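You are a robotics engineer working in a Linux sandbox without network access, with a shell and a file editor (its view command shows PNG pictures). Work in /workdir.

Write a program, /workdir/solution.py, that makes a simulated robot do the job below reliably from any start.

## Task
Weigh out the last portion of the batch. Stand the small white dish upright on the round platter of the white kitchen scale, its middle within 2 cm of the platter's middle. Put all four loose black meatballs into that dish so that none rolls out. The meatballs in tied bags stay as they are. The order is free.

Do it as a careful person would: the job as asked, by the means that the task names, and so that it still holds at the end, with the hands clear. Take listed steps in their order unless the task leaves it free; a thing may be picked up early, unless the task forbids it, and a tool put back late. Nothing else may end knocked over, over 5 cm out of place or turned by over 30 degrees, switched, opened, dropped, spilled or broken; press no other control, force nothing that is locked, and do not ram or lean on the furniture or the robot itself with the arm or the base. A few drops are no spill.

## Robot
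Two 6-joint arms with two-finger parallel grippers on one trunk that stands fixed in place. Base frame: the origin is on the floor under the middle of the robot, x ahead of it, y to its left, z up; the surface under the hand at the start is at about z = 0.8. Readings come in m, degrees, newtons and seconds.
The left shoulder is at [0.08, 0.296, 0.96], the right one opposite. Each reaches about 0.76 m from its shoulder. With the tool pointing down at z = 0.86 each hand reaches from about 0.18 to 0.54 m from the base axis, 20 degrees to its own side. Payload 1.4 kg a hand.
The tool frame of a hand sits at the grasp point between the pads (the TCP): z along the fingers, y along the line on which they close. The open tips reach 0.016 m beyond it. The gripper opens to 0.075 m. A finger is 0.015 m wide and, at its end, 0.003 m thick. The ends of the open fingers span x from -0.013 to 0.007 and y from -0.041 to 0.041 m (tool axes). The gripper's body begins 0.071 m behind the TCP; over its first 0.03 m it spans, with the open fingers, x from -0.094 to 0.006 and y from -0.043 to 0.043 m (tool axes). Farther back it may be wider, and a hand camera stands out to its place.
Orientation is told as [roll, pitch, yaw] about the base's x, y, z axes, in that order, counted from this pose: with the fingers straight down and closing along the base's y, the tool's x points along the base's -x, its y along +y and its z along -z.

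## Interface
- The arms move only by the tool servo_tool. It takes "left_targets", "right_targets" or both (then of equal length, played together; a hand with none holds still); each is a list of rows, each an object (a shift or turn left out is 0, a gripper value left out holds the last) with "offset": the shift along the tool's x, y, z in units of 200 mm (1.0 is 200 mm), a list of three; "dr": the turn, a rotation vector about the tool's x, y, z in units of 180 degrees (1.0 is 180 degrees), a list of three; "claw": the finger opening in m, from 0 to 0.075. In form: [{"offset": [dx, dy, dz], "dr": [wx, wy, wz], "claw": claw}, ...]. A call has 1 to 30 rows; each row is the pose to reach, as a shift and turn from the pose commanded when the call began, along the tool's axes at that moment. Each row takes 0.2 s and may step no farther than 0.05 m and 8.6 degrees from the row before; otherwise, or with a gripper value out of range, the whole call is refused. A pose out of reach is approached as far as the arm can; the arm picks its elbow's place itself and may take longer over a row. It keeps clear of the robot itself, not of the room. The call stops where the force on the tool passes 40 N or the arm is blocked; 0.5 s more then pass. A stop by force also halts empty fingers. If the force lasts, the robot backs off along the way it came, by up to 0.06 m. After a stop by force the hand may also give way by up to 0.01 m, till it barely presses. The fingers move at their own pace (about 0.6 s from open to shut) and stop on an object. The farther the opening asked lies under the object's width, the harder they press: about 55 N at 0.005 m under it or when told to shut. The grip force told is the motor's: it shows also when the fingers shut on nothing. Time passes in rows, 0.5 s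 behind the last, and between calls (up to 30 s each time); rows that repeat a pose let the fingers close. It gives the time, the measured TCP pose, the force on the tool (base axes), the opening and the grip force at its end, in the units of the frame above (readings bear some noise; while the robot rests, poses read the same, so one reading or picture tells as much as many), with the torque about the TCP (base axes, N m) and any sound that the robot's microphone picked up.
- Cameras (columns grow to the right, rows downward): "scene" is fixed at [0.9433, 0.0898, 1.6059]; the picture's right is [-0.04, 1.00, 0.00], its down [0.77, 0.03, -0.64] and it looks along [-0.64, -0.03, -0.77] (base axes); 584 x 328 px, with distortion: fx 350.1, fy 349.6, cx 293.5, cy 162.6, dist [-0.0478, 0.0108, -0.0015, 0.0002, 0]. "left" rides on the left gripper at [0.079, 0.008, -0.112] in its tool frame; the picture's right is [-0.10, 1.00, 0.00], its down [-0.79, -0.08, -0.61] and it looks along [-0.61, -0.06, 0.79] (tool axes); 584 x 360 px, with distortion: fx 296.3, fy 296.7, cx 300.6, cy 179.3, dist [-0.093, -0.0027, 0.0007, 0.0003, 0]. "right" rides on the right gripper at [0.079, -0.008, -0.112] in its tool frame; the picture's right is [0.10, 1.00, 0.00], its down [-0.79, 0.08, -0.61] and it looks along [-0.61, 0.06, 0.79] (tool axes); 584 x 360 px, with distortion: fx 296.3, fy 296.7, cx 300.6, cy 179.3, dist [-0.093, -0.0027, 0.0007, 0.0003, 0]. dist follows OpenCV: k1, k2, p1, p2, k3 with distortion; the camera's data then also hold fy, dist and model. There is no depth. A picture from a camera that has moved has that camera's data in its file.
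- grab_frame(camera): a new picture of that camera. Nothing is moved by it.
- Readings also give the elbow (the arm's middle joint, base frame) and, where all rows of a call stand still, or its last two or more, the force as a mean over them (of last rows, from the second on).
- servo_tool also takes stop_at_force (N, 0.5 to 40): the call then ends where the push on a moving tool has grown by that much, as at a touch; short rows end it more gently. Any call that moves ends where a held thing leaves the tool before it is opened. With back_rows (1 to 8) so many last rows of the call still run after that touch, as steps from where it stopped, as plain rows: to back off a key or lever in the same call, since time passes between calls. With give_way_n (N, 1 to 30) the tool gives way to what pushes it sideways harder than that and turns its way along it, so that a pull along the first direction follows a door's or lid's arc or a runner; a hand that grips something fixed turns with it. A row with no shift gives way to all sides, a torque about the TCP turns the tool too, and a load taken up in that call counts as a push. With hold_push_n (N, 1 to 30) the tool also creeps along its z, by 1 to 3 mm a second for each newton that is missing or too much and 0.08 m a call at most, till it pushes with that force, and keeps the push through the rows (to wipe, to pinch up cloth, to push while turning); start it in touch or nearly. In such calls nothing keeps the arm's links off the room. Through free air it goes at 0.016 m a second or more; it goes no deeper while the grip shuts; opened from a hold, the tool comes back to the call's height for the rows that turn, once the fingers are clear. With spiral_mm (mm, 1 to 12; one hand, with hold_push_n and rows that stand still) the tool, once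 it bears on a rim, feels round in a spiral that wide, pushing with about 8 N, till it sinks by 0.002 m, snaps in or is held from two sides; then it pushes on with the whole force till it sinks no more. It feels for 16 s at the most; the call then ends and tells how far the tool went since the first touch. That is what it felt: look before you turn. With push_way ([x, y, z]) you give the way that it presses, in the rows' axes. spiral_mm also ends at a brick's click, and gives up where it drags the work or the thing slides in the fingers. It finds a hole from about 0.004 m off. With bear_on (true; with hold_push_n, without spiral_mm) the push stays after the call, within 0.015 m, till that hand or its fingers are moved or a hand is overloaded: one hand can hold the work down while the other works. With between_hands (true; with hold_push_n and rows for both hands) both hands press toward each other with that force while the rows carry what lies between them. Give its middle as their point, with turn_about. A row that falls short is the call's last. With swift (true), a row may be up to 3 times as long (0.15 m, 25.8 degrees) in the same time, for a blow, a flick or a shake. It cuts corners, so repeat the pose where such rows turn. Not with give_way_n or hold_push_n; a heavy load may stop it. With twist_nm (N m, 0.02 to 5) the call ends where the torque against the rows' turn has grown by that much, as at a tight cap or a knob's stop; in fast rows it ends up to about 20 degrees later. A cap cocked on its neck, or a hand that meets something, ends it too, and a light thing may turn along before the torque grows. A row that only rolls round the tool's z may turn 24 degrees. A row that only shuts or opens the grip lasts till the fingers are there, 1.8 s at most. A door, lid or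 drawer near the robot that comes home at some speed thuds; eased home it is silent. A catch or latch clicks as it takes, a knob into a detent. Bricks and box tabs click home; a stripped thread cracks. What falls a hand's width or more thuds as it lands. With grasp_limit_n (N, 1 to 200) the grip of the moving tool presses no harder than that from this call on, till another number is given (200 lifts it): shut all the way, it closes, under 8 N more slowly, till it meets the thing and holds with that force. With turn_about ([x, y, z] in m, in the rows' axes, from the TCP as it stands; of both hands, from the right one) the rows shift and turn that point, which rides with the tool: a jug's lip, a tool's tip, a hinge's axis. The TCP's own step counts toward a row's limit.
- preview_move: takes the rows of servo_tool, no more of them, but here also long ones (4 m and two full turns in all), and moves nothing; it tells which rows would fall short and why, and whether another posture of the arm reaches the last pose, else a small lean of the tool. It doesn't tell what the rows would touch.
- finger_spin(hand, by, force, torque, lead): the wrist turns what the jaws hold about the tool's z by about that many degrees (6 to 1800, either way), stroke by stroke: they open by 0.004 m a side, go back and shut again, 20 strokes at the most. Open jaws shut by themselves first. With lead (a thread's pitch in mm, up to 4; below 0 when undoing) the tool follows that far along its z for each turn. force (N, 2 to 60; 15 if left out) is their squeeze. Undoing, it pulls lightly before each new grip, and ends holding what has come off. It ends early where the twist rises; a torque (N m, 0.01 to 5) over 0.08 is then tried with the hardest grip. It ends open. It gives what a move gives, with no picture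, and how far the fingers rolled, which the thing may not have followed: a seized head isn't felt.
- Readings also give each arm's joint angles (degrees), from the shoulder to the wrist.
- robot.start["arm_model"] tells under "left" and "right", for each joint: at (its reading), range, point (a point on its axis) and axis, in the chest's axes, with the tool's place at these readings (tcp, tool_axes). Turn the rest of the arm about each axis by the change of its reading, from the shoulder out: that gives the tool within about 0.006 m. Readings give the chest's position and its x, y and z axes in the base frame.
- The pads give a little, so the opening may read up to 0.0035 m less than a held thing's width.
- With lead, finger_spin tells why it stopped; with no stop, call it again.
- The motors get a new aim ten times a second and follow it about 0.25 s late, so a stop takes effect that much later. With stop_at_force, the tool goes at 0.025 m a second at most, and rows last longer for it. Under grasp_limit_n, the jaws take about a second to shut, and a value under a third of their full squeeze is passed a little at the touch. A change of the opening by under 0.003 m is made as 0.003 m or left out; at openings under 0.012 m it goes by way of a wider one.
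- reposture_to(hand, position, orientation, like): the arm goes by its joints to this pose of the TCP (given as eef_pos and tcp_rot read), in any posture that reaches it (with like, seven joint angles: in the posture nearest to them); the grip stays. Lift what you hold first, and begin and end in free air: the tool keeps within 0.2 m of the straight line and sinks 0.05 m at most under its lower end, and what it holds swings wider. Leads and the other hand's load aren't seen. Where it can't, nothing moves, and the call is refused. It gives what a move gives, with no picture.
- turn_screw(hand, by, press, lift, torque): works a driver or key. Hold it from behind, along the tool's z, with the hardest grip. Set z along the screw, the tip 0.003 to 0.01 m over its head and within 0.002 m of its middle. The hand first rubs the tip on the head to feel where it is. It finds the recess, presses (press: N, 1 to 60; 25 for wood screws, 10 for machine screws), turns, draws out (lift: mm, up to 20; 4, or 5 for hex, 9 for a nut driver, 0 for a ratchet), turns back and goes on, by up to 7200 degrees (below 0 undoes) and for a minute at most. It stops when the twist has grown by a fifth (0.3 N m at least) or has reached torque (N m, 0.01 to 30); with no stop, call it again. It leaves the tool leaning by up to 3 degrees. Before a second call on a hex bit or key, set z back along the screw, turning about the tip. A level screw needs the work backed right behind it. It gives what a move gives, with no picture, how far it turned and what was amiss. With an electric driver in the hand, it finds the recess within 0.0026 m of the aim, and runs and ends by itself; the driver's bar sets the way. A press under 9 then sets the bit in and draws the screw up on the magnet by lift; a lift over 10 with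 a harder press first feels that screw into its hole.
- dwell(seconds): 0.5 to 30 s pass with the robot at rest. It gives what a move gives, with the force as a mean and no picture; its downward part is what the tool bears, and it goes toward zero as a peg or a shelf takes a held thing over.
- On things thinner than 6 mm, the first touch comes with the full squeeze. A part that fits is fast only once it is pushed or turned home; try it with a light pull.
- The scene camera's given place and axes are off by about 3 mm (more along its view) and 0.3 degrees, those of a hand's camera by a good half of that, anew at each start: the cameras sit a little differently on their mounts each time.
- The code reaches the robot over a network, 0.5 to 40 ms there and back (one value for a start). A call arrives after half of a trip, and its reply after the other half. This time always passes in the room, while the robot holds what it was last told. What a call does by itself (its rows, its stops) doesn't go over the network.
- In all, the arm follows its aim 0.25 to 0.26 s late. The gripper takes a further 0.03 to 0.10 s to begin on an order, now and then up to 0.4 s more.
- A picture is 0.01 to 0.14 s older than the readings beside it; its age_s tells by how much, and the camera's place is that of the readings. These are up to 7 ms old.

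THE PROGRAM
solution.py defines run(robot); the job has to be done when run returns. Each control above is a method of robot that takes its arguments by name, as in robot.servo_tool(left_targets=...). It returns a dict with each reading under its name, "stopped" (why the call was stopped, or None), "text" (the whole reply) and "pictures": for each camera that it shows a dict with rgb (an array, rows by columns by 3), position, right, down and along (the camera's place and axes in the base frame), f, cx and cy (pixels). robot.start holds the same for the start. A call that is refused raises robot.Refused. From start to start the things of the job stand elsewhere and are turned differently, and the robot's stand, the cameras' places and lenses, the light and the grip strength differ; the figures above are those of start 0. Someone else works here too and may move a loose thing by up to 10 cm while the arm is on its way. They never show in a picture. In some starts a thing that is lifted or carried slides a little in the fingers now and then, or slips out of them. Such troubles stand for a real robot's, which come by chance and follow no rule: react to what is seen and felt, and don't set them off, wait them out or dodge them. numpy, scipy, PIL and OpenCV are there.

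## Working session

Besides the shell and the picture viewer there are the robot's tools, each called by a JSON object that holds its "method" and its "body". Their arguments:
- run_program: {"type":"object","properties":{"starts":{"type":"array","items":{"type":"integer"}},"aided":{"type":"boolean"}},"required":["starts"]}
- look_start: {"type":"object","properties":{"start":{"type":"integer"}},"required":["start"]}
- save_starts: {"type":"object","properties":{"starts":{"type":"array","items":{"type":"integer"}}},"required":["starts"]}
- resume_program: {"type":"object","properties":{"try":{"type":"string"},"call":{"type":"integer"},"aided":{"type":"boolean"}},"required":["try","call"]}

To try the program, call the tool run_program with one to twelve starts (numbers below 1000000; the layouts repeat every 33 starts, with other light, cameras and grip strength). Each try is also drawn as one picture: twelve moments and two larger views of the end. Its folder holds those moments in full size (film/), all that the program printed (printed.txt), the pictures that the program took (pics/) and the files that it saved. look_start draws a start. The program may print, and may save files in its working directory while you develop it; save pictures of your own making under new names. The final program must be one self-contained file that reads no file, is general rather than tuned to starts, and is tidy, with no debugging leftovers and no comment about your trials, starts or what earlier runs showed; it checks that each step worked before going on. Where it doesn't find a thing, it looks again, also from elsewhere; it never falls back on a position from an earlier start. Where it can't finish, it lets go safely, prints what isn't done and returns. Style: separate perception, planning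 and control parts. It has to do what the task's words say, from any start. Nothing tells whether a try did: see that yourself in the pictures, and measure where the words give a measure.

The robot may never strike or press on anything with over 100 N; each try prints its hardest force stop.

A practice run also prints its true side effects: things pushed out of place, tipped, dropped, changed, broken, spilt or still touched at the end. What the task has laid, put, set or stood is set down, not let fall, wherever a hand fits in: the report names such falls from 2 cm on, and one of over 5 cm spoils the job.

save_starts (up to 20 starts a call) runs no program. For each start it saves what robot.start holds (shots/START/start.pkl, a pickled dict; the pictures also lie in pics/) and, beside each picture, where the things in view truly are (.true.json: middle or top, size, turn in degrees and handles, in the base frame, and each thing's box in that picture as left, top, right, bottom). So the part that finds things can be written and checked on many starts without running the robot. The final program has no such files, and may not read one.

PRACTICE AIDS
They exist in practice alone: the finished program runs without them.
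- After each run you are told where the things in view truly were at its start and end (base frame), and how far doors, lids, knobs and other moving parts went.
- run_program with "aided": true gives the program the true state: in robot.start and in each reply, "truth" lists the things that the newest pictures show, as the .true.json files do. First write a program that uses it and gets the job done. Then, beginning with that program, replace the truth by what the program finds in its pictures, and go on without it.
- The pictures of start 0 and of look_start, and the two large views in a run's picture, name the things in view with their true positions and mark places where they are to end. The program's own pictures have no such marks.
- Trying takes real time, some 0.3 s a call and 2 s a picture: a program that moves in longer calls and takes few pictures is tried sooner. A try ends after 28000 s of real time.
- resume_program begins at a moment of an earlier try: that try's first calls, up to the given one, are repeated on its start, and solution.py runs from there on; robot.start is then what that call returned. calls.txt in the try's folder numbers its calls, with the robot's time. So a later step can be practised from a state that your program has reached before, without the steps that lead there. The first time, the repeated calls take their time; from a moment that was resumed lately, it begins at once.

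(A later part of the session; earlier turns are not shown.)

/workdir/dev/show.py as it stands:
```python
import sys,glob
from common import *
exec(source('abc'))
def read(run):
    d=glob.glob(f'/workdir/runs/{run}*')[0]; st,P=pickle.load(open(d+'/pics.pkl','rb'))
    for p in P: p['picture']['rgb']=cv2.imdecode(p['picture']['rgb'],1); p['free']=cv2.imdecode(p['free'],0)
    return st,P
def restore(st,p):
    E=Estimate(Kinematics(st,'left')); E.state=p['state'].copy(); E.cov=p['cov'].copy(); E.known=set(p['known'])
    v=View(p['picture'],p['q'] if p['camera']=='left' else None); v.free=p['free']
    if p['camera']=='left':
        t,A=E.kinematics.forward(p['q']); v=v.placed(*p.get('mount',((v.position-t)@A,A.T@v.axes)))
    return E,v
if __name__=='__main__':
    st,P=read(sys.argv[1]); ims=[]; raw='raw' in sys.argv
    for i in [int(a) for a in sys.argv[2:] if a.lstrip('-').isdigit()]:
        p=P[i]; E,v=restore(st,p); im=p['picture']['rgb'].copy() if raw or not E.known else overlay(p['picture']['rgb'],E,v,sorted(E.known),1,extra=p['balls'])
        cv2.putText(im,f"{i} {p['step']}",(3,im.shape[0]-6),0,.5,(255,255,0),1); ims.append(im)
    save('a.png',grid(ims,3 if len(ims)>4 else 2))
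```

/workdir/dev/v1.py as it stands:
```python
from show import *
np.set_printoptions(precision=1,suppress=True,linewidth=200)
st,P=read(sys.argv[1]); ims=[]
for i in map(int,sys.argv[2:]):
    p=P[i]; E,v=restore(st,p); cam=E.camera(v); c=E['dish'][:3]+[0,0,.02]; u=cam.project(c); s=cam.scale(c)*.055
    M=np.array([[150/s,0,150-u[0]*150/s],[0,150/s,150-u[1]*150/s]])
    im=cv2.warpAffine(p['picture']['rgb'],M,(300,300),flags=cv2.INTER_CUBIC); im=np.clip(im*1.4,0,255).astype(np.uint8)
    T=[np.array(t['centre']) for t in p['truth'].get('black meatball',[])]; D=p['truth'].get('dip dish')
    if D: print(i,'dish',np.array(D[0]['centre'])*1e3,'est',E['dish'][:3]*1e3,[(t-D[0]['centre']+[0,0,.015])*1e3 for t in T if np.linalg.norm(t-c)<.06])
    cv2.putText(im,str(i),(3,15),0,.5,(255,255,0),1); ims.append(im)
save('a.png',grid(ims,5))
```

{"method": "run_program", "body": {"starts": [0,1,2,3,5,8], "aided": true}}

```text
start 0: the program ran to its end; ended at 249 s after 152 calls; force stops 0; side effects: none; picture: runs/008_start0/film.png
truly, at the start (base frame, m): dip dish middle [0.359, 0.149, 0.815], turned -91.0 degrees; scale platter middle [0.515, -0.08, 0.834], turned -90.0 degrees; black meatball middle [0.596, 0.17, 0.814], turned -14.0 degrees; black meatball middle [0.625, 0.115, 0.814], turned -173.0 degrees; black meatball middle [0.589, 0.229, 0.814], turned 145.0 degrees; black meatball middle [0.638, 0.226, 0.815], turned -56.0 degrees; light key middle [0.399, -0.136, 0.828], slid to -0.0 (shut 0.0, open 0.001); tare key middle [0.399, -0.114, 0.828], slid to -0.0 (shut 0.0, open 0.001); power key middle [0.399, -0.092, 0.828], slid to -0.0 (shut 0.0, open 0.001); kitchen scale middle [0.48, -0.08, 0.816], turned -90.0 degrees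; zip bag of flour middle [0.593, -0.53, 0.828], turned -76.0 degrees; zip bag of flour middle [0.601, -0.536, 0.82], turned -83.0 degrees; tied meatball bag middle [0.712, -0.267, 0.839], turned -90.0 degrees; zip bag of flour middle [0.609, -0.542, 0.812], turned -93.0 degrees; zip bag of flour middle [0.617, -0.546, 0.804], turned -86.0 degrees; pack of plastic bags middle [0.719, -0.413, 0.811], turned -92.0 degrees
truly, at the end (base frame, m): dip dish middle [0.52, -0.088, 0.853], turned -36.0 degrees; scale platter middle [0.516, -0.081, 0.834], turned -90.0 degrees; black meatball middle [0.539, -0.086, 0.859], turned -45.0 degrees; black meatball middle [0.503, -0.081, 0.859], turned -127.0 degrees; black meatball middle [0.514, -0.104, 0.858], turned 79.0 degrees; black meatball middle [0.485, -0.029, 0.85], turned 9.0 degrees; kitchen scale middle [0.48, -0.08, 0.816], turned -90.0 degrees; power key middle [0.399, -0.092, 0.828], slid to -0.0 (shut 0.0, open 0.001); tare key middle [0.399, -0.114, 0.828], slid to -0.0 (shut 0.0, open 0.001); light key middle [0.399, -0.136, 0.828], slid to -0.0 (shut 0.0, open 0.001); open plastic bag middle [0.753, -0.13, 0.833]; tied meatball bag middle [0.712, -0.267, 0.839], turned -90.0 degrees; steel tray middle [0.709, 0.18, 0.824], turned -93.0 degrees; tied meatball bag middle [0.784, -0.266, 0.835], turned -93.0 degrees; zip bag of flour middle [0.593, -0.53, 0.828], turned -76.0 degrees; zip bag of flour middle [0.601, -0.536, 0.82], turned -83.0 degrees
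truly, parts that move: light key slides from 0 (shut) to 1 (open) mm: -0 at the start, -0 to -0 on the way, -0 at the end; tare key slides from 0 (shut) to 1 (open) mm: -0 at the start, -0 to -0 on the way, -0 at the end; power key slides from 0 (shut) to 1 (open) mm: -0 at the start, -0 to -0 on the way, -0 at the end
Setback: the dish is not where it was.
4 meatballs are in the dish.

start 1: the program ran to its end; ended at 190 s after 109 calls; force stops 0; side effects: none; picture: runs/008_start1/film.png
truly, at the start (base frame, m): dip dish middle [0.342, 0.153, 0.815], turned 156.0 degrees; scale platter middle [0.465, -0.08, 0.834], turned -90.0 degrees; black meatball middle [0.546, 0.17, 0.814], turned -14.0 degrees; black meatball middle [0.575, 0.115, 0.814], turned -173.0 degrees; black meatball middle [0.539, 0.229, 0.814], turned 145.0 degrees; black meatball middle [0.588, 0.226, 0.815], turned -56.0 degrees; power key middle [0.349, -0.092, 0.828], slid to -0.0 (shut 0.0, open 0.001); tare key middle [0.349, -0.114, 0.828], slid to -0.0 (shut 0.0, open 0.001); light key middle [0.349, -0.136, 0.828], slid to -0.0 (shut 0.0, open 0.001); kitchen scale middle [0.43, -0.08, 0.816], turned -90.0 degrees; steel tray middle [0.659, 0.18, 0.825], turned -93.0 degrees
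truly, at the end (base frame, m): dip dish middle [0.468, -0.076, 0.853], turned 170.0 degrees; scale platter middle [0.465, -0.08, 0.834], turned -90.0 degrees; black meatball middle [0.475, -0.06, 0.859], turned -1.0 degrees; black meatball middle [0.451, -0.066, 0.859], turned -116.0 degrees; black meatball middle [0.453, -0.092, 0.859], turned 126.0 degrees; black meatball middle [0.477, -0.095, 0.859], turned -93.0 degrees; power key middle [0.349, -0.092, 0.828], slid to -0.0 (shut 0.0, open 0.001); light key middle [0.349, -0.136, 0.828], slid to -0.0 (shut 0.0, open 0.001); kitchen scale middle [0.43, -0.08, 0.816], turned -90.0 degrees; tare key middle [0.349, -0.114, 0.828], slid to -0.0 (shut 0.0, open 0.001); zip bag of flour middle [0.543, -0.53, 0.828], turned -76.0 degrees; zip bag of flour middle [0.551, -0.536, 0.82], turned -83.0 degrees; steel tray middle [0.659, 0.18, 0.824], turned -93.0 degrees; zip bag of flour middle [0.559, -0.542, 0.812], turned -93.0 degrees; zip bag of flour middle [0.567, -0.546, 0.804], turned -86.0 degrees; pack of plastic bags middle [0.669, -0.413, 0.811], turned -92.0 degrees
truly, parts that move: power key slides from 0 (shut) to 1 (open) mm: -0 at the start, -0 to -0 on the way, -0 at the end; tare key slides from 0 (shut) to 1 (open) mm: -0 at the start, -0 to -0 on the way, -0 at the end; light key slides from 0 (shut) to 1 (open) mm: -0 at the start, -0 to -0 on the way, -0 at the end
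4 meatballs are in the dish.

start 2: the program ran to its end; ended at 187 s after 112 calls; force stops 0; side effects: none; picture: runs/008_start2/film.png
truly, at the start (base frame, m): dip dish middle [0.374, 0.181, 0.815], turned 131.0 degrees; scale platter middle [0.465, -0.08, 0.834], turned -90.0 degrees; black meatball middle [0.546, 0.17, 0.814], turned -14.0 degrees; black meatball middle [0.575, 0.115, 0.814], turned -173.0 degrees; black meatball middle [0.539, 0.229, 0.814], turned 145.0 degrees; black meatball middle [0.588, 0.226, 0.815], turned -56.0 degrees; light key middle [0.349, -0.136, 0.828], slid to -0.0 (shut 0.0, open 0.001); tare key middle [0.349, -0.114, 0.828], slid to -0.0 (shut 0.0, open 0.001); power key middle [0.349, -0.092, 0.828], slid to -0.0 (shut 0.0, open 0.001); kitchen scale middle [0.43, -0.08, 0.816], turned -90.0 degrees; tied meatball bag middle [0.662, -0.267, 0.839], turned -90.0 degrees; zip bag of flour middle [0.543, -0.53, 0.828], turned -76.0 degrees; zip bag of flour middle [0.551, -0.536, 0.82], turned -83.0 degrees; zip bag of flour middle [0.559, -0.542, 0.812], turned -93.0 degrees; pack of plastic bags middle [0.669, -0.413, 0.811], turned -92.0 degrees; zip bag of flour middle [0.567, -0.546, 0.804], turned -86.0 degrees
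truly, at the end (base frame, m): dip dish middle [0.468, -0.08, 0.853], turned 135.0 degrees; scale platter middle [0.466, -0.08, 0.834], turned -90.0 degrees; black meatball middle [0.451, -0.087, 0.859], turned -29.0 degrees; black meatball middle [0.485, -0.067, 0.859], turned 169.0 degrees; black meatball middle [0.456, -0.063, 0.859], turned 162.0 degrees; black meatball middle [0.487, -0.092, 0.859], turned -83.0 degrees; power key middle [0.349, -0.092, 0.828], slid to -0.0 (shut 0.0, open 0.001); kitchen scale middle [0.43, -0.08, 0.816], turned -90.0 degrees; light key middle [0.349, -0.136, 0.828], slid to -0.0 (shut 0.0, open 0.001); tare key middle [0.349, -0.114, 0.828], slid to -0.0 (shut 0.0, open 0.001); zip bag of flour middle [0.543, -0.53, 0.828], turned -76.0 degrees; zip bag of flour middle [0.551, -0.536, 0.82], turned -83.0 degrees; steel tray middle [0.659, 0.18, 0.824], turned -93.0 degrees; zip bag of flour middle [0.559, -0.542, 0.812], turned -93.0 degrees; zip bag of flour middle [0.567, -0.546, 0.804], turned -86.0 degrees; pack of plastic bags middle [0.669, -0.413, 0.811], turned -92.0 degrees
truly, parts that move: light key slides from 0 (shut) to 1 (open) mm: -0 at the start, -0 to -0 on the way, -0 at the end; tare key slides from 0 (shut) to 1 (open) mm: -0 at the start, -0 to -0 on the way, -0 at the end; power key slides from 0 (shut) to 1 (open) mm: -0 at the start, -0 to -0 on the way, -0 at the end
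4 meatballs are in the dish.

start 3: the program crashed; ended at 196 s after 110 calls; force stops 0; side effects: none; picture: runs/008_start3/film.png
truly, at the start (base frame, m): dip dish middle [0.472, 0.191, 0.815], turned -115.0 degrees; scale platter middle [0.515, -0.08, 0.834], turned -90.0 degrees; black meatball middle [0.596, 0.17, 0.814], turned -14.0 degrees; black meatball middle [0.625, 0.115, 0.814], turned -173.0 degrees; black meatball middle [0.589, 0.229, 0.814], turned 145.0 degrees; black meatball middle [0.638, 0.226, 0.815], turned -56.0 degrees; power key middle [0.399, -0.092, 0.828], slid to -0.0 (shut 0.0, open 0.001); tare key middle [0.399, -0.114, 0.828], slid to -0.0 (shut 0.0, open 0.001); light key middle [0.399, -0.136, 0.828], slid to -0.0 (shut 0.0, open 0.001); kitchen scale middle [0.48, -0.08, 0.816], turned -90.0 degrees
truly, at the end (base frame, m): dip dish middle [0.509, -0.072, 0.853], turned 164.0 degrees; scale platter middle [0.515, -0.079, 0.834], turned -90.0 degrees; black meatball middle [0.524, -0.078, 0.859], turned -10.0 degrees; black meatball middle [0.491, -0.076, 0.859], turned -129.0 degrees; black meatball middle [0.506, -0.094, 0.86], turned 140.0 degrees; black meatball middle [0.519, -0.054, 0.858], turned 128.0 degrees; kitchen scale middle [0.48, -0.08, 0.816], turned -90.0 degrees; power key middle [0.399, -0.092, 0.828], slid to -0.0 (shut 0.0, open 0.001); tare key middle [0.399, -0.114, 0.828], slid to -0.0 (shut 0.0, open 0.001); light key middle [0.399, -0.136, 0.828], slid to -0.0 (shut 0.0, open 0.001); open plastic bag middle [0.753, -0.13, 0.833]; tied meatball bag middle [0.712, -0.267, 0.839], turned -90.0 degrees; tied meatball bag middle [0.784, -0.266, 0.835], turned -93.0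 degrees; steel tray middle [0.709, 0.18, 0.824], turned -93.0 degrees; zip bag of flour middle [0.593, -0.53, 0.828], turned -76.0 degrees; zip bag of flour middle [0.601, -0.536, 0.82], turned -83.0 degrees
truly, parts that move: power key slides from 0 (shut) to 1 (open) mm: -0 at the start, -0 to -0 on the way, -0 at the end; tare key slides from 0 (shut) to 1 (open) mm: -0 at the start, -0 to -0 on the way, -0 at the end; light key slides from 0 (shut) to 1 (open) mm: -0 at the start, -0 to -0 on the way, -0 at the end
Setback: the arm stopped short (it did not arrive).
Traceback (most recent call last):
  File "solution.py", line 1204, in run
    self.serve_ball()
    ~~~~~~~~~~~~~~~^^
  File "solution.py", line 1231, in g
    r = f(self, *a, **k)
  File "solution.py", line 1180, in serve_ball
    self.land(self.estimate['dish'][:3], grip)
    ~~~~~~~~~^^^^^^^^^^^^^^^^^^^^^^^^^^^^^^^^^
  File "solution.py", line 1231, in g
    r = f(self, *a, **k)
  File "solution.py", line 1028, in land
    self.slide(thing, grip, 0)
    ~~~~~~~~~~^^^^^^^^^^^^^^^^
  File "solution.py", line 1019, in slide
    self.arm.follow(self.planner().line(thing + grip.offset + share * grip.retreat), 0.008)
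    ~~~~~~~~~~~~~~~^^^^^^^^^^^^^^^^^^^^^^^^^^^^^^^^^^^^^^^^^^^^^^^^^^^^^^^^^^^^^^^^^^^^^^^^
  File "solution.py", line 1231, in g
    r = f(self, *a, **k)
  File "solution.py", line 976, in follow
    raise Setback(f"the arm stopped short ({reply['stopped'] or 'it did not arrive'})")
<run_path>.Setback: the arm stopped short (it did not arrive)

During handling of the above exception, another exception occurred:

Traceback (most recent call last):
  File "solution.py", line 1288, in run
    _run(_Robot(robot))
    ~~~~^^^^^^^^^^^^^^^
  File "solution.py", line 1214, in run
    Job(robot).run()
    ~~~~~~~~~~~~~~^^
  File "solution.py", line 1209, in run
    self.back_off()
    ~~~~~~~~~~~~~^^
  File "solution.py", line 1231, in g
    r = f(self, *a, **k)
  File "solution.py", line 1192, in back_off
    self.rise(max(0.01, TABLE + 0.11 - self.tool()[0][2]))
    ~~~~~~~~~^^^^^^^^^^^^^^^^^^^^^^^^^^^^^^^^^^^^^^^^^^^^^
  File "solution.py", line 1033, in rise
    self.arm.follow(self.planner().rise(height), 0.01)
    ~~~~~~~~~~~~~~~^^^^^^^^^^^^^^^^^^^^^^^^^^^^^^^^^^^
  File "solution.py", line 1231, in g
    r = f(self, *a, **k)
  File "solution.py", line 976, in follow
    raise Setback(f"the arm stopped short ({reply['stopped'] or 'it did not arrive'})")
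<run_path>.Setback: the arm stopped short (it did not arrive)

start 5: the program ran to its end; ended at 192 s after 114 calls; force stops 0; side effects: none; picture: runs/008_start5/film.png
truly, at the start (base frame, m): dip dish middle [0.467, 0.264, 0.815], turned -18.0 degrees; scale platter middle [0.515, -0.03, 0.834], turned -90.0 degrees; black meatball middle [0.596, 0.22, 0.814], turned -14.0 degrees; black meatball middle [0.625, 0.165, 0.814], turned -173.0 degrees; black meatball middle [0.589, 0.279, 0.814], turned 145.0 degrees; black meatball middle [0.638, 0.276, 0.815], turned -56.0 degrees; light key middle [0.399, -0.086, 0.828], slid to -0.0 (shut 0.0, open 0.001); tare key middle [0.399, -0.064, 0.828], slid to -0.0 (shut 0.0, open 0.001); power key middle [0.399, -0.042, 0.828], slid to -0.0 (shut 0.0, open 0.001); zip bag of flour middle [0.593, -0.48, 0.828], turned -76.0 degrees; zip bag of flour middle [0.601, -0.486, 0.82], turned -83.0 degrees; zip bag of flour middle [0.609, -0.492, 0.812], turned -93.0 degrees; kitchen scale middle [0.48, -0.03, 0.816], turned -90.0 degrees; zip bag of flour middle [0.617, -0.496, 0.804], turned -86.0 degrees; tied meatball bag middle [0.712, -0.217, 0.839], turned -90.0 degrees; pack of plastic bags middle [0.719, -0.363, 0.811], turned -92.0 degrees
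truly, at the end (base frame, m): dip dish middle [0.515, -0.034, 0.853], turned -89.0 degrees; scale platter middle [0.515, -0.03, 0.834], turned -90.0 degrees; black meatball middle [0.529, -0.02, 0.859], turned -15.0 degrees; black meatball middle [0.534, -0.044, 0.859], turned -120.0 degrees; black meatball middle [0.509, -0.047, 0.858], turned 39.0 degrees; black meatball middle [0.498, -0.024, 0.859], turned -48.0 degrees; power key middle [0.399, -0.042, 0.828], slid to -0.0 (shut 0.0, open 0.001); tare key middle [0.399, -0.064, 0.828], slid to -0.0 (shut 0.0, open 0.001); kitchen scale middle [0.48, -0.03, 0.816], turned -90.0 degrees; light key middle [0.399, -0.086, 0.828], slid to -0.0 (shut 0.0, open 0.001); zip bag of flour middle [0.593, -0.48, 0.828], turned -76.0 degrees; zip bag of flour middle [0.601, -0.486, 0.82], turned -83.0 degrees; zip bag of flour middle [0.609, -0.492, 0.812], turned -93.0 degrees; steel tray middle [0.709, 0.23, 0.824], turned -93.0 degrees
truly, parts that move: light key slides from 0 (shut) to 1 (open) mm: -0 at the start, -0 to -0 on the way, -0 at the end; tare key slides from 0 (shut) to 1 (open) mm: -0 at the start, -0 to -0 on the way, -0 at the end; power key slides from 0 (shut) to 1 (open) mm: -0 at the start, -0 to -0 on the way, -0 at the end
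4 meatballs are in the dish.

start 8: the program ran to its end; ended at 387 s after 254 calls; force stops 0; side effects: none; picture: runs/008_start8/film.png
truly, at the start (base frame, m): dip dish middle [0.36, 0.141, 0.815], turned 152.0 degrees; scale platter middle [0.565, -0.08, 0.834], turned -90.0 degrees; black meatball middle [0.646, 0.17, 0.814], turned -14.0 degrees; black meatball middle [0.675, 0.115, 0.814], turned -173.0 degrees; black meatball middle [0.639, 0.229, 0.814], turned 145.0 degrees; black meatball middle [0.688, 0.226, 0.815], turned -56.0 degrees; light key middle [0.449, -0.136, 0.828], slid to -0.0 (shut 0.0, open 0.001); tare key middle [0.449, -0.114, 0.828], slid to -0.0 (shut 0.0, open 0.001); power key middle [0.449, -0.092, 0.828], slid to -0.0 (shut 0.0, open 0.001); kitchen scale middle [0.53, -0.08, 0.816], turned -90.0 degrees; zip bag of flour middle [0.643, -0.53, 0.828], turned -76.0 degrees; zip bag of flour middle [0.651, -0.536, 0.82], turned -83.0 degrees; zip bag of flour middle [0.659, -0.542, 0.812], turned -93.0 degrees; zip bag of flour middle [0.667, -0.546, 0.804], turned -86.0 degrees; tied meatball bag middle [0.762, -0.267, 0.839], turned -90.0 degrees; pack of plastic bags middle [0.769, -0.413, 0.811], turned -92.0 degrees
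truly, at the end (base frame, m): dip dish middle [0.486, -0.018, 0.843], turned -103.0 degrees; scale platter middle [0.566, -0.081, 0.834], turned -88.0 degrees; black meatball middle [0.476, 0.0, 0.849], turned 38.0 degrees; black meatball middle [0.468, -0.026, 0.849], turned -136.0 degrees; black meatball middle [0.638, 0.229, 0.814], turned 145.0 degrees; black meatball middle [0.5, -0.005, 0.848], turned -45.0 degrees; power key middle [0.449, -0.092, 0.828], slid to -0.0 (shut 0.0, open 0.001); kitchen scale middle [0.53, -0.08, 0.816], turned -90.0 degrees; tare key middle [0.449, -0.114, 0.828], slid to -0.0 (shut 0.0, open 0.001); light key middle [0.449, -0.136, 0.828], slid to -0.0 (shut 0.0, open 0.001); steel tray middle [0.759, 0.18, 0.824], turned -93.0 degrees; open plastic bag middle [0.803, -0.13, 0.833]; zip bag of flour middle [0.643, -0.53, 0.828], turned -76.0 degrees; tied meatball bag middle [0.762, -0.267, 0.839], turned -90.0 degrees; zip bag of flour middle [0.651, -0.536, 0.82], turned -83.0 degrees
truly, parts that move: light key slides from 0 (shut) to 1 (open) mm: -0 at the start, -0 to -0 on the way, -0 at the end; tare key slides from 0 (shut) to 1 (open) mm: -0 at the start, -0 to -0 on the way, -0 at the end; power key slides from 0 (shut) to 1 (open) mm: -0 at the start, -0 to -0 on the way, -0 at the end
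Setback: no room or reach to set the dish down.
Setback: the arm stopped short (stopped in row 6 (left hand): the held thing left the tool; the commanded pose is now the measured one).
Setback: the dish is not where it was.
Setback: something is in the way of the fingers.
Setback: something is in the way of the fingers.
Setback: the arm stopped short (it did not arrive).
Setback: something is in the way of the fingers.
Setback: something is in the way of the fingers.
Setback: the arm stopped short (it did not arrive).
Setback: something is in the way of the fingers.
Setback: something is in the way of the fingers.
Setback: the arm stopped short (it did not arrive).
Setback: the dish is not in the fingers.
Setback: the dish is not where it was.
Setback: the dish is not where it was.
3 meatballs are in the dish.
```

```bash
cd /workdir && grep -v "claw\|balls tray" runs/008_start0/dbg.txt | cut -c1-170 | awk '/== take_ball/{n++} n>=3 || /SETBACK|LANDED|in hand|in dish/'
```

```text
   4.8   in dish []
  17.5   LANDED [-0.   1.  -0.2] ang 0.5 F [-0.3, -0.4, 2.4]
  21.2   in hand [ -8.7 -33.   37.1] tilt [-4.9 -3.8] foot [360.6 144.7 835.4]
  25.7   in hand [ -3.9 -32.4  44.2] tilt [-3.7 -0.7] foot [492.5 -71.5 849. ]
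  32.9   LANDED [ 1.2 -2.3  3.9] ang 1.3 F [5.1, -1.6, 2.8]
  41.6   in dish []
  55.4   LANDED [0.1 0.5 0.5] ang 0.1 F [-14.6, 1.7, -0.8]
  65.4 SETBACK the dish is not where it was
  72.8   in dish []
  76.4   in dish []
  80.1   in dish []
  83.9   in dish []
  88.4   in dish []
  92.5   in dish []
  96.8   in dish []
 109.7   LANDED [-1.1  1.5 -3.5] ang 0.2 F [6.6, -1.3, -0.5]
 123.9   LANDED [0.2 0.3 1.1] ang 0.9 F [-6.8, 4.9, -0.2]
 133.0   in dish [[18, -6]]
 136.5   in dish [[24, -2]]
 140.1   in dish [[18, -4]]
 144.0   in dish [[20, -4]]
 148.6   in dish [[18, -6]]
 152.6   in dish [[18, -6]]
 156.9   in dish [[18, -4]]
 156.9 == take_ball call 103
 156.9   plan take_ball at [621.7 114.8 814.5] off [-2.   7.   5.7] tilt 39 lean 6 open 44 room 3.2 q [ 13.  66.  41.  49.  59. -59.]
 167.2   move left [606.  168.8 884.3] miss [ 1.2  1.  -0.5] F [3.8, -0.7, 1.9] open 0.0439
 167.2 LOOK #42 left arm [ 2.  -1.3 -0.7] 1.1deg b[0.6, 0.7, -0.1] b0.87 s0.73 t0.61 
 167.2   plan take_ball at [622.2 115.5 814.4] off [-3.   5.9  6.4] tilt 33 lean 6 open 44 room 3.4 q [ 15.  65.  44.  46.  68. -48.]
 171.5   move left [596.8 155.6 885.7] miss [-1.2  0.2 -0.9] F [13.8, -1.5, 1.0] open 0.0439
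 173.7   move left [611.2 134.  849.6] miss [ 0.2 -0.1 -0.1] F [2.3, 0.3, 0.4] open 0.0439
 173.7 LOOK #43 left arm [-0.3 -0.4  0.8] 0.3deg b[-0.2, -0.6, -0.1] b0.81 s0.68 t0.57 
 175.6   move left [617.4 121.7 826.9] miss [-1.5  0.6  0.2] F [-7.0, 2.2, 0.7] open 0.0439
 176.5   move left [619.8 119.2 823.1] miss [ 0.2 -0.4 -1.1] F [-7.4, 1.9, 0.7] open 0.0439
 176.5   LANDED [ 0.1 -0.4 -1.1] ang 0.9 F [-7.4, 1.9, 0.7]
 181.1   move left [618.9 118.7 881.2] miss [-3.2 -0.1 -3.2] F [0.9, 0.3, -3.2] open 0.0238
 181.1 == serve_ball call 113
 181.1   spot [-18.6   8.   27.8] held [-0.5 -0.   7.9]
 181.1   plan serve_ball at [514.3 -83.1 839.6] off [-22.5   9.9  34.3] tilt 30 lean 0 open 33 room 3.5 q [42. 56. 49. 46. 99. 17.]
 185.7   move left [460.9 -59.8 934.2] miss [ 0.2  1.3 -4. ] F [3.3, -1.9, -0.5] open 0.0237
 185.7 LOOK #44 left arm [-0.6  0.3 -0.9] 0.2deg d[0.1, -1.1, 0.0] d0.66 s0.60 t0.63 
 188.4   move left [487.  -75.6 902.8] miss [ 0.  -0.9  2.7] F [-6.0, 5.0, -1.8] open 0.0237
 190.0   move left [492.5 -76.5 881.8] miss [-0.4  1.1  1.3] F [-0.9, -0.7, 1.5] open 0.0237
 191.0   move left [494.3 -77.9 876. ] miss [ 0.9 -0.  -2.8] F [-6.4, 5.3, -2.0] open 0.0237
 191.0   LANDED [ 0.9  0.1 -2.8] ang 0.7 F [-6.4, 5.3, -2.0]
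 194.5   move left [480.8 -71.7 921.4] miss [ 0.3 -0.1 -0.1] F [-0.4, 0.8, -0.7] open 0.0327
 194.5 == survey call 120
 197.2   move left [ 363.3  147.1 1024.5] miss [1.1 0.1 0.8] F [7.6, -4.6, 4.0] open 0.0327
 198.8 LOOK #45 scene arm [0.  0.1 0. ] 0.0deg d[0.1, 0.5, -0.0] d0.80 s0.75 t0.98 
 198.8 LOOK #46 left arm [0.1 0.1 1.6] 0.5deg  f0.67 / s0.88 t0.88 
 198.8   in dish [[-14, 8], [18, -4]]
 202.2   move left [484.7 -61.6 955. ] miss [ 0.  -1.  -0.5] F [-10.7, 10.6, -4.2] open 0.0750
 202.2 LOOK #47 scene arm [-0.1 -0.1 -0. ] 0.0deg d[-1.8, -0.1, 0.0] d0.77 s0.60 t0.98 
 202.2 LOOK #48 left arm [ 0.3  1.2 -2. ] 0.1deg d[0.3, -0.8, 0.0] f0.85 / d0.97 
 202.2   in dish [[24, 0], [-12, -4], [-12, 22]]
 202.2 == take_ball call 127
 202.2   plan take_ball at [586.5 229.1 814.5] off [-4.2  0.6  8.2] tilt 15 lean 0 open 44 room 4.6 q [ 8. 63. 42. 59. 90.  2.]
 210.7   move left [569.4 230.4 889.9] miss [2.3 1.4 1.3] F [-5.5, -0.1, -0.6] open 0.0453
 210.7 LOOK #49 left arm [ 0.7 -0.7  1.8] 0.2deg b[-0.9, 0.3, -0.1] b1.00 t0.78 
 210.7   plan take_ball at [585.6 229.3 814.4] off [-4.2 -1.   8.1] tilt 16 lean 6 open 44 room 4.5 q [10. 65. 39. 62. 99. 12.]
 214.5   move left [564.8 217.4 884.3] miss [-1.1 -1.3 -2.5] F [6.2, -0.2, 2.5] open 0.0453
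 216.5   move left [575.4 223.6 849.6] miss [-0.5  0.6 -0.1] F [-12.0, 2.6, -0.7] open 0.0453
 216.5 LOOK #50 left arm [-0.  -1.4  0.2] 0.3deg b[-0.1, -0.2, -0.1] b1.00 t0.83 
 218.2   move left [581.5 226.4 830.1] miss [-0.4 -0.3  3. ] F [-7.3, 1.0, -0.1] open 0.0453
 219.4   move left [582.4 228.2 824. ] miss [-0.1  1.2 -0.6] F [-6.5, 0.4, 0.2] open 0.0453
 219.4   LANDED [-0.3  1.3 -0.6] ang 0.9 F [-6.5, 0.4, 0.2]
 224.3   move left [581.3 228.8 878.8] miss [-0.1  1.  -1.8] F [-12.7, 1.9, -1.8] open 0.0206
 224.3 == serve_ball call 137
 224.3   spot [  2.5 -19.4  37. ] held [-4.  -0.   5.1]
 224.3   plan serve_ball at [513.5 -85.  839.8] off [ -2.2 -15.4  38.7] tilt 36 lean 0 open 30 room 1.4 q [42. 59. 44. 41. 92.  3.]
 230.2   move left [478.5 -75.  933.2] miss [-1.4  1.  -5.3] F [4.3, -3.6, 0.7] open 0.0206
 230.2 LOOK #51 left arm [-0.6  2.1 -1.5] 0.5deg d[0.5, -0.4, 0.1] d0.85 
 232.8   move left [ 505.7 -100.   904.5] miss [-0.5  0.2 -0.1] F [-6.1, 6.0, -1.5] open 0.0206
 234.1   move left [ 511.9 -107.2  890.1] miss [-0.2 -1.9  4.6] F [-6.3, 5.6, -0.1] open 0.0206
 235.4   move left [ 514.9 -108.2  887. ] miss [ 2.2 -2.5  3.1] F [6.7, -7.1, 1.4] open 0.0206
 236.4   move left [ 510.6 -102.9  877.8] miss [-2.1  2.8 -6.1] F [4.0, -4.5, -0.4] open 0.0206
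 236.4   LANDED [-2.1  2.8 -6. ] ang 0.7 F [4.0, -4.5, -0.4]
 239.7   move left [500.4 -93.7 921.9] miss [ 0.7  0.8 -3.5] F [0.4, -0.4, -2.3] open 0.0295
 239.7 == survey call 145
 242.7   move left [ 362.3  148.1 1024.7] miss [0.5 2.7 1. ] F [4.9, -2.7, 3.0] open 0.0295
 244.8 LOOK #52 scene arm [-0.1 -0.3  0.2] 0.1deg d[0.6, -1.5, -0.0] d0.70 s0.73 t0.97 
 244.8 LOOK #53 left arm [-0.5 -0.1  0.7] 0.2deg  f0.64 / d0.37 s0.88 t0.83 / s0.88 t0.84 MISSED {'dish'}
 244.8   in dish [[20, 2], [-12, 8], [-2, -14]]
 248.5   move left [485.8 -62.5 955. ] miss [ 0.7  1.8 -1.3] F [-6.7, 6.3, -2.0] open 0.0750
 248.5 LOOK #54 scene arm [-0.1 -0.1  0. ] 0.0deg d[-0.0, -1.1, -0.0] d1.00 s0.62 t0.97 
 248.5 LOOK #55 left arm [ 0.1  0.7 -1.1] 0.2deg d[1.2, -0.6, 0.1] f0.88 / d0.92 
 248.5   in dish [[-24, -8], [-18, 18], [-2, -16], [2, 8]]
 248.5 real 392 s, cpu 35 s
```

```bash
cd /workdir && grep -v "claw\|balls tray" runs/008_start3/dbg.txt | cut -c1-200 | awk '/== serve_ball/{n++} n>=4 || /SETBACK|LANDED|in hand/' | grep -v '^  File\|^    '; for s in 1 2 5; do echo $s; grep -h "LANDED" runs/008_start$s/dbg.txt | cut -c1-80; done
```

```text
  17.5   LANDED [-1.2 -0.3 -0.7] ang 0.6 F [0.1, -0.3, 2.3]
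  21.1   in hand [-5.5 34.2 31. ] tilt [ 7.8 -9.6] foot [469.4 193.3 836.9]
  26.4   in hand [-3.9 31.1 32.5] tilt [-1.2  2.3] foot [501.7 -65.5 854.6]
  31.5   LANDED [-0.3 -1.6  1.4] ang 0.5 F [-4.2, 4.2, 0.1]
  56.1   LANDED [ 1.2 -1.8 -0.3] ang 0.6 F [2.5, -0.3, 0.1]
  72.3   LANDED [ 1.6 -2.3  2.4] ang 0.1 F [-6.2, 5.3, -0.5]
  95.1   LANDED [1.  0.9 0.2] ang 0.6 F [-8.0, 1.0, 0.4]
 110.4   LANDED [-0.   0.6  1.3] ang 0.6 F [-7.7, 6.2, -1.3]
 137.5   LANDED [1.1 0.2 1.5] ang 0.3 F [-8.8, 1.9, -1.0]
 151.3   LANDED [-0.2 -0.9 -1.8] ang 0.4 F [-7.9, 6.4, -1.8]
 174.8   LANDED [ 1.1  0.9 -0.8] ang 0.4 F [-9.6, 1.0, 0.3]
 179.9 == serve_ball call 102
 179.9   spot [-15.9 -12.   25. ] held [-1.6 -0.   6.7]
 179.9   plan serve_ball at [516.3 -84.9 839.4] off [-21.5 -11.   29. ] tilt 42 lean 0 open 30 room -1.9 q [ 46.  52.  60.  32. 111.  29.]
 186.0   move left [449.9 -83.7 919.5] miss [ 1.1  0.9 -1.5] F [3.9, -5.0, 0.1] open 0.0203
 186.0 LOOK #25 left arm [ 0.6  1.6 -0.6] 0.3deg d[0.1, 0.0, 0.0] d0.70 t0.46 
 188.7   move left [482.5 -90.5 888.5] miss [-2.9  2.1 -1.9] F [-4.5, 5.8, -0.6] open 0.0203
 190.0   move left [ 495.3 -100.2  882.2] miss [ 1.1 -6.  10.4] F [-5.1, 4.8, 0.5] open 0.0203
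 191.5   move left [ 498.9 -104.1  880. ] miss [ 3.8 -9.7  9.8] F [-1.8, -0.3, 2.6] open 0.0203
 192.7 SETBACK the arm stopped short (it did not arrive)
 192.7 == back_off call 108
 195.5 SETBACK the arm stopped short (it did not arrive)
 195.5 Traceback (most recent call last):
<run_path>.Setback: the arm stopped short (it did not arrive)

During handling of the above exception, another exception occurred:

Traceback (most recent call last):
<run_path>.Setback: the arm stopped short (it did not arrive)

 195.5 real 316 s, cpu 26 s
1
  16.7   LANDED [0.  0.4 1.6] ang 0.1 F [1.2, 0.8, 2.1]
  30.9   LANDED [ 1.8 -0.6  1.6] ang 1.1 F [6.7, -3.1, 0.3]
  51.7   LANDED [ 0.9 -0.   1. ] ang 0.3 F [6.1, -0.9, 0.7]
  65.7   LANDED [0.8 1.5 1.2] ang 1.1 F [-5.9, 4.8, -0.5]
  92.1   LANDED [-0.8 -0.4 -3.2] ang 0.4 F [0.3, 0.1, 1.6]
 107.6   LANDED [ 1.2 -0.5  1.8] ang 0.3 F [-1.4, -0.5, 1.7]
 127.5   LANDED [-1.2 -0.2  1.2] ang 0.2 F [-2.3, 0.6, 0.7]
 143.0   LANDED [ 0.3  0.5 -2. ] ang 0.3 F [4.5, -5.6, -1.5]
 166.5   LANDED [ 0.4  0.2 -0.4] ang 0.4 F [-8.0, 1.1, 0.0]
 182.0   LANDED [ 0.2 -0.1  1.7] ang 0.4 F [-0.8, -1.5, 2.5]
2
  15.4   LANDED [0.6 1.6 0.9] ang 0.5 F [0.0, 0.7, 0.9]
  30.4   LANDED [ 1.4 -1.6  4.7] ang 1.9 F [5.5, -3.1, 2.6]
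  50.6   LANDED [-1.3  0.1 -2.6] ang 0.4 F [13.9, -2.2, -0.4]
  65.6   LANDED [-1.2  0.9  1.4] ang 0.9 F [1.6, -3.2, 1.8]
  86.0   LANDED [-0.4  0.9 -1.1] ang 0.1 F [-6.7, 0.5, 1.7]
 101.5   LANDED [-0.1 -0.5  0.6] ang 0.7 F [2.6, -4.0, -1.1]
 124.7   LANDED [-1.6  0.1 -2.2] ang 0.8 F [-7.6, 1.1, -0.4]
 139.0   LANDED [-0.3 -0.6  0.9] ang 0.3 F [-9.2, 8.9, -2.0]
 161.9   LANDED [-1.5 -0.8 -1.5] ang 0.4 F [7.0, -1.2, -0.4]
 179.6   LANDED [-0.2 -2.7  4.6] ang 1.9 F [3.1, -4.5, 2.8]
5
  16.4   LANDED [0.4 0.3 0.8] ang 1.1 F [-0.3, -1.0, 1.7]
  29.4   LANDED [ 1.3 -0.2  1.3] ang 0.8 F [-3.4, 0.0, 1.7]
  50.3   LANDED [ 0.5  0.6 -0.4] ang 0.3 F [-8.6, 1.3, 0.3]
  65.3   LANDED [ 0.6 -1.1 -0.8] ang 0.9 F [0.5, -0.7, 0.2]
  91.3   LANDED [ 0.4 -0.4 -0.4] ang 0.3 F [-8.0, 0.9, -0.2]
 107.0   LANDED [0.8 1.5 0.1] ang 0.6 F [10.5, -8.0, 0.7]
 129.4   LANDED [1.4 1.  4. ] ang 0.5 F [-4.2, 0.3, 0.1]
 145.7   LANDED [ 2.  -0.3  4.6] ang 0.2 F [-5.8, 3.9, -1.2]
 168.7   LANDED [-0.3  0.7 -0.3] ang 0.6 F [-8.7, -0.5, -0.7]
 183.9   LANDED [ 0.2 -0.4  1.1] ang 0.8 F [0.7, -0.5, 2.0]
```

```bash
cd /workdir && grep -v "claw\|balls tray" runs/008_start0/dbg.txt | cut -c1-170 | sed -n '22,56p'; cd dev; python3 v1.py 008_start0 6 7 10 11 12 13 14 28 44 45 47 48 51 52 54; cp ../view/a.png ../view/b.png; python3 show.py 008_start0 5 7 10 44 48 53
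```

```text
  21.2   plan set_dish at [509.1 -79.7 838.1] off [-28.4  32.9  25.4] tilt 19 lean -18 open 22 room 5.8 q [32. 61. 44. 61. 78. 68.]
  25.7   move left [473.5 -40.7 881.4] miss [-1.4  2.  -4.8] F [-6.6, 5.1, -0.7] open 0.0089
  25.7 LOOK #5 left arm [-1.8  1.7 -1.1] 0.9deg d[-5.8, -2.0, -8.5] d0.90 s0.79 
  25.7   in hand [ -3.9 -32.4  44.2] tilt [-3.7 -0.7] foot [492.5 -71.5 849. ]
  25.7   plan set_dish at [511.3 -79.5 838.1] off [-33.1  24.9  36.1] tilt 13 lean -13 open 22 room 17.4 q [35. 59. 43. 64. 86. 88.]
  27.7   move left [476.2 -50.1 893.6] miss [ 1.7  1.8 -4.6] F [4.7, -3.2, -1.5] open 0.0089
  29.2   move left [477.9 -56.4 883.6] miss [-2.2  0.3  0.4] F [2.2, -0.5, -0.6] open 0.0089
  30.4   move left [484.3 -59.6 879.4] miss [ 0.8 -0.1  5.1] F [-5.8, 4.7, 0.3] open 0.0089
  31.7   move left [485.9 -60.3 878.8] miss [ 2.1 -0.5  5.5] F [5.7, -4.0, 2.9] open 0.0087
  32.9   move left [484.9 -62.1 877.3] miss [ 1.2 -2.3  3.9] F [5.1, -1.6, 2.8] open 0.0087
  32.9   LANDED [ 1.2 -2.3  3.9] ang 1.3 F [5.1, -1.6, 2.8]
  36.6   move left [473.3 -50.4 907.8] miss [ -3.6   0.1 -14.2] F [-0.3, -0.4, -2.1] open 0.0217
  36.6 == survey call 24
  39.4   move left [ 365.9  145.2 1019.8] miss [-0.2  0.5 -0.5] F [3.9, -1.5, 1.5] open 0.0217
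  41.6 LOOK #6 scene arm [-0.1  0.3  0. ] 0.0deg d[0.9, -2.4, -0.0] d0.92 s0.76 t0.96 
  41.6 LOOK #7 left arm [ 0.4 -2.   0.2] 0.3deg d[0.1, -0.9, 0.2] f0.34 / d0.73 s0.90 t0.98 
  41.6   in dish []
  41.6 == take_ball call 28
  41.6   plan take_ball at [634.9 226.5 814.5] off [-5.8  0.8  7.1] tilt 27 lean 0 open 44 room 6.4 q [ 7. 63. 45. 44. 90.  2.]
  49.0   move left [600.6 228.9 881.4] miss [-1.2  1.1 -2.2] F [-7.1, 0.4, -0.6] open 0.0433
  49.0 LOOK #8 left arm [-0.8 -1.1  0. ] 0.0deg b[-0.1, 0.5, -0.0] b1.00 t0.74 
  49.0   plan take_ball at [634.9 227.  814.5] off [-5.8  0.8  7.1] tilt 27 lean 0 open 44 room 6.4 q [ 7. 64. 45. 44. 90.  2.]
  50.7   move left [602.5 228.9 882.8] miss [-0.  -0.4 -0.7] F [-11.8, 1.3, -2.1] open 0.0433
  52.6   move left [620.8 226.6 847.7] miss [-0.9 -0.2  1.2] F [-7.9, 1.3, 0.1] open 0.0433
  52.6 LOOK #9 left arm [-0.3 -0.4  0.9] 0.4deg b[0.1, -0.3, 0.1] b1.00 t0.78 
  54.4   move left [633.2 226.  823.9] miss [-0.2  0.6  0.4] F [-7.6, 0.5, -0.2] open 0.0433
  55.4   move left [634.8 225.8 821.6] miss [0.1 0.5 0.5] F [-14.6, 1.7, -0.8] open 0.0433
  55.4   LANDED [0.1 0.5 0.5] ang 0.1 F [-14.6, 1.7, -0.8]
  60.0   move left [637.5 223.9 881.4] miss [-0.1 -1.6 -0.7] F [15.9, -1.8, 0.3] open 0.0215
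  60.0 == serve_ball call 38
  60.0   spot [-18.5   7.7  25. ] held [ 1.2 -0.   8.5]
  60.0   plan serve_ball at [512.4 -82.9 838.4] off [-21.3   9.1  32.9] tilt 30 lean 0 open 30 room 4.0 q [42. 58. 45. 48. 99. 17.]
  65.4   move left [463.6 -62.7 928.6] miss [-0.5 -0.2 -2.6] F [4.9, -4.4, 0.8] open 0.0215
  65.4 LOOK #10 left arm [-0.4  1.  -0.8] 0.3deg  d0.45 s0.49 t0.61 / s0.41 t0.61 / t0.60 MISSED {'dish', 'scale'}
  65.4 SETBACK the dish is not where it was
6 dish [515. -83. 853.] est [512.2 -81.9 838.1] []
7 dish [515. -83. 853.] est [512.3 -82.7 838.4] []
10 dish [515. -83. 853.] est [512.4 -83.  838.4] []
11 dish [515. -83. 853.] est [512.6 -82.2 838.4] []
12 dish [515. -83. 853.] est [512.9 -82.4 838.6] []
13 dish [515. -83. 853.] est [512.7 -82.  838.6] []
14 dish [515. -83. 853.] est [512.3 -82.8 838.8] []
28 dish [516. -84. 853.] est [514.5 -82.7 839.2] [array([15., -5., 21.])]
44 dish [516. -84. 853.] est [514.4 -84.2 839.6] [array([15., -5., 21.])]
45 dish [516. -84. 853.] est [514.5 -83.7 839.6] [array([15., -6., 21.]), array([-16.,   6.,  21.])]
47 dish [516. -84. 853.] est [512.8 -84.  839.7] [array([15., -6., 21.]), array([-16.,   6.,  21.])]
48 dish [516. -84. 853.] est [513.1 -84.9 839.7] [array([15., -6., 21.]), array([-16.,   6.,  21.])]
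51 dish [516. -84. 853.] est [514.  -85.5 839.8] [array([15., -6., 21.]), array([-16.,   6.,  21.])]
52 dish [520. -88. 853.] est [514.6 -86.9 839.8] [array([19.,  2., 21.]), array([-17.,   7.,  21.]), array([ -6., -16.,  20.])]
54 dish [520. -88. 853.] est [514.6 -88.1 839.8] [array([19.,  2., 21.]), array([-17.,   7.,  21.]), array([ -6., -16.,  20.])]
```

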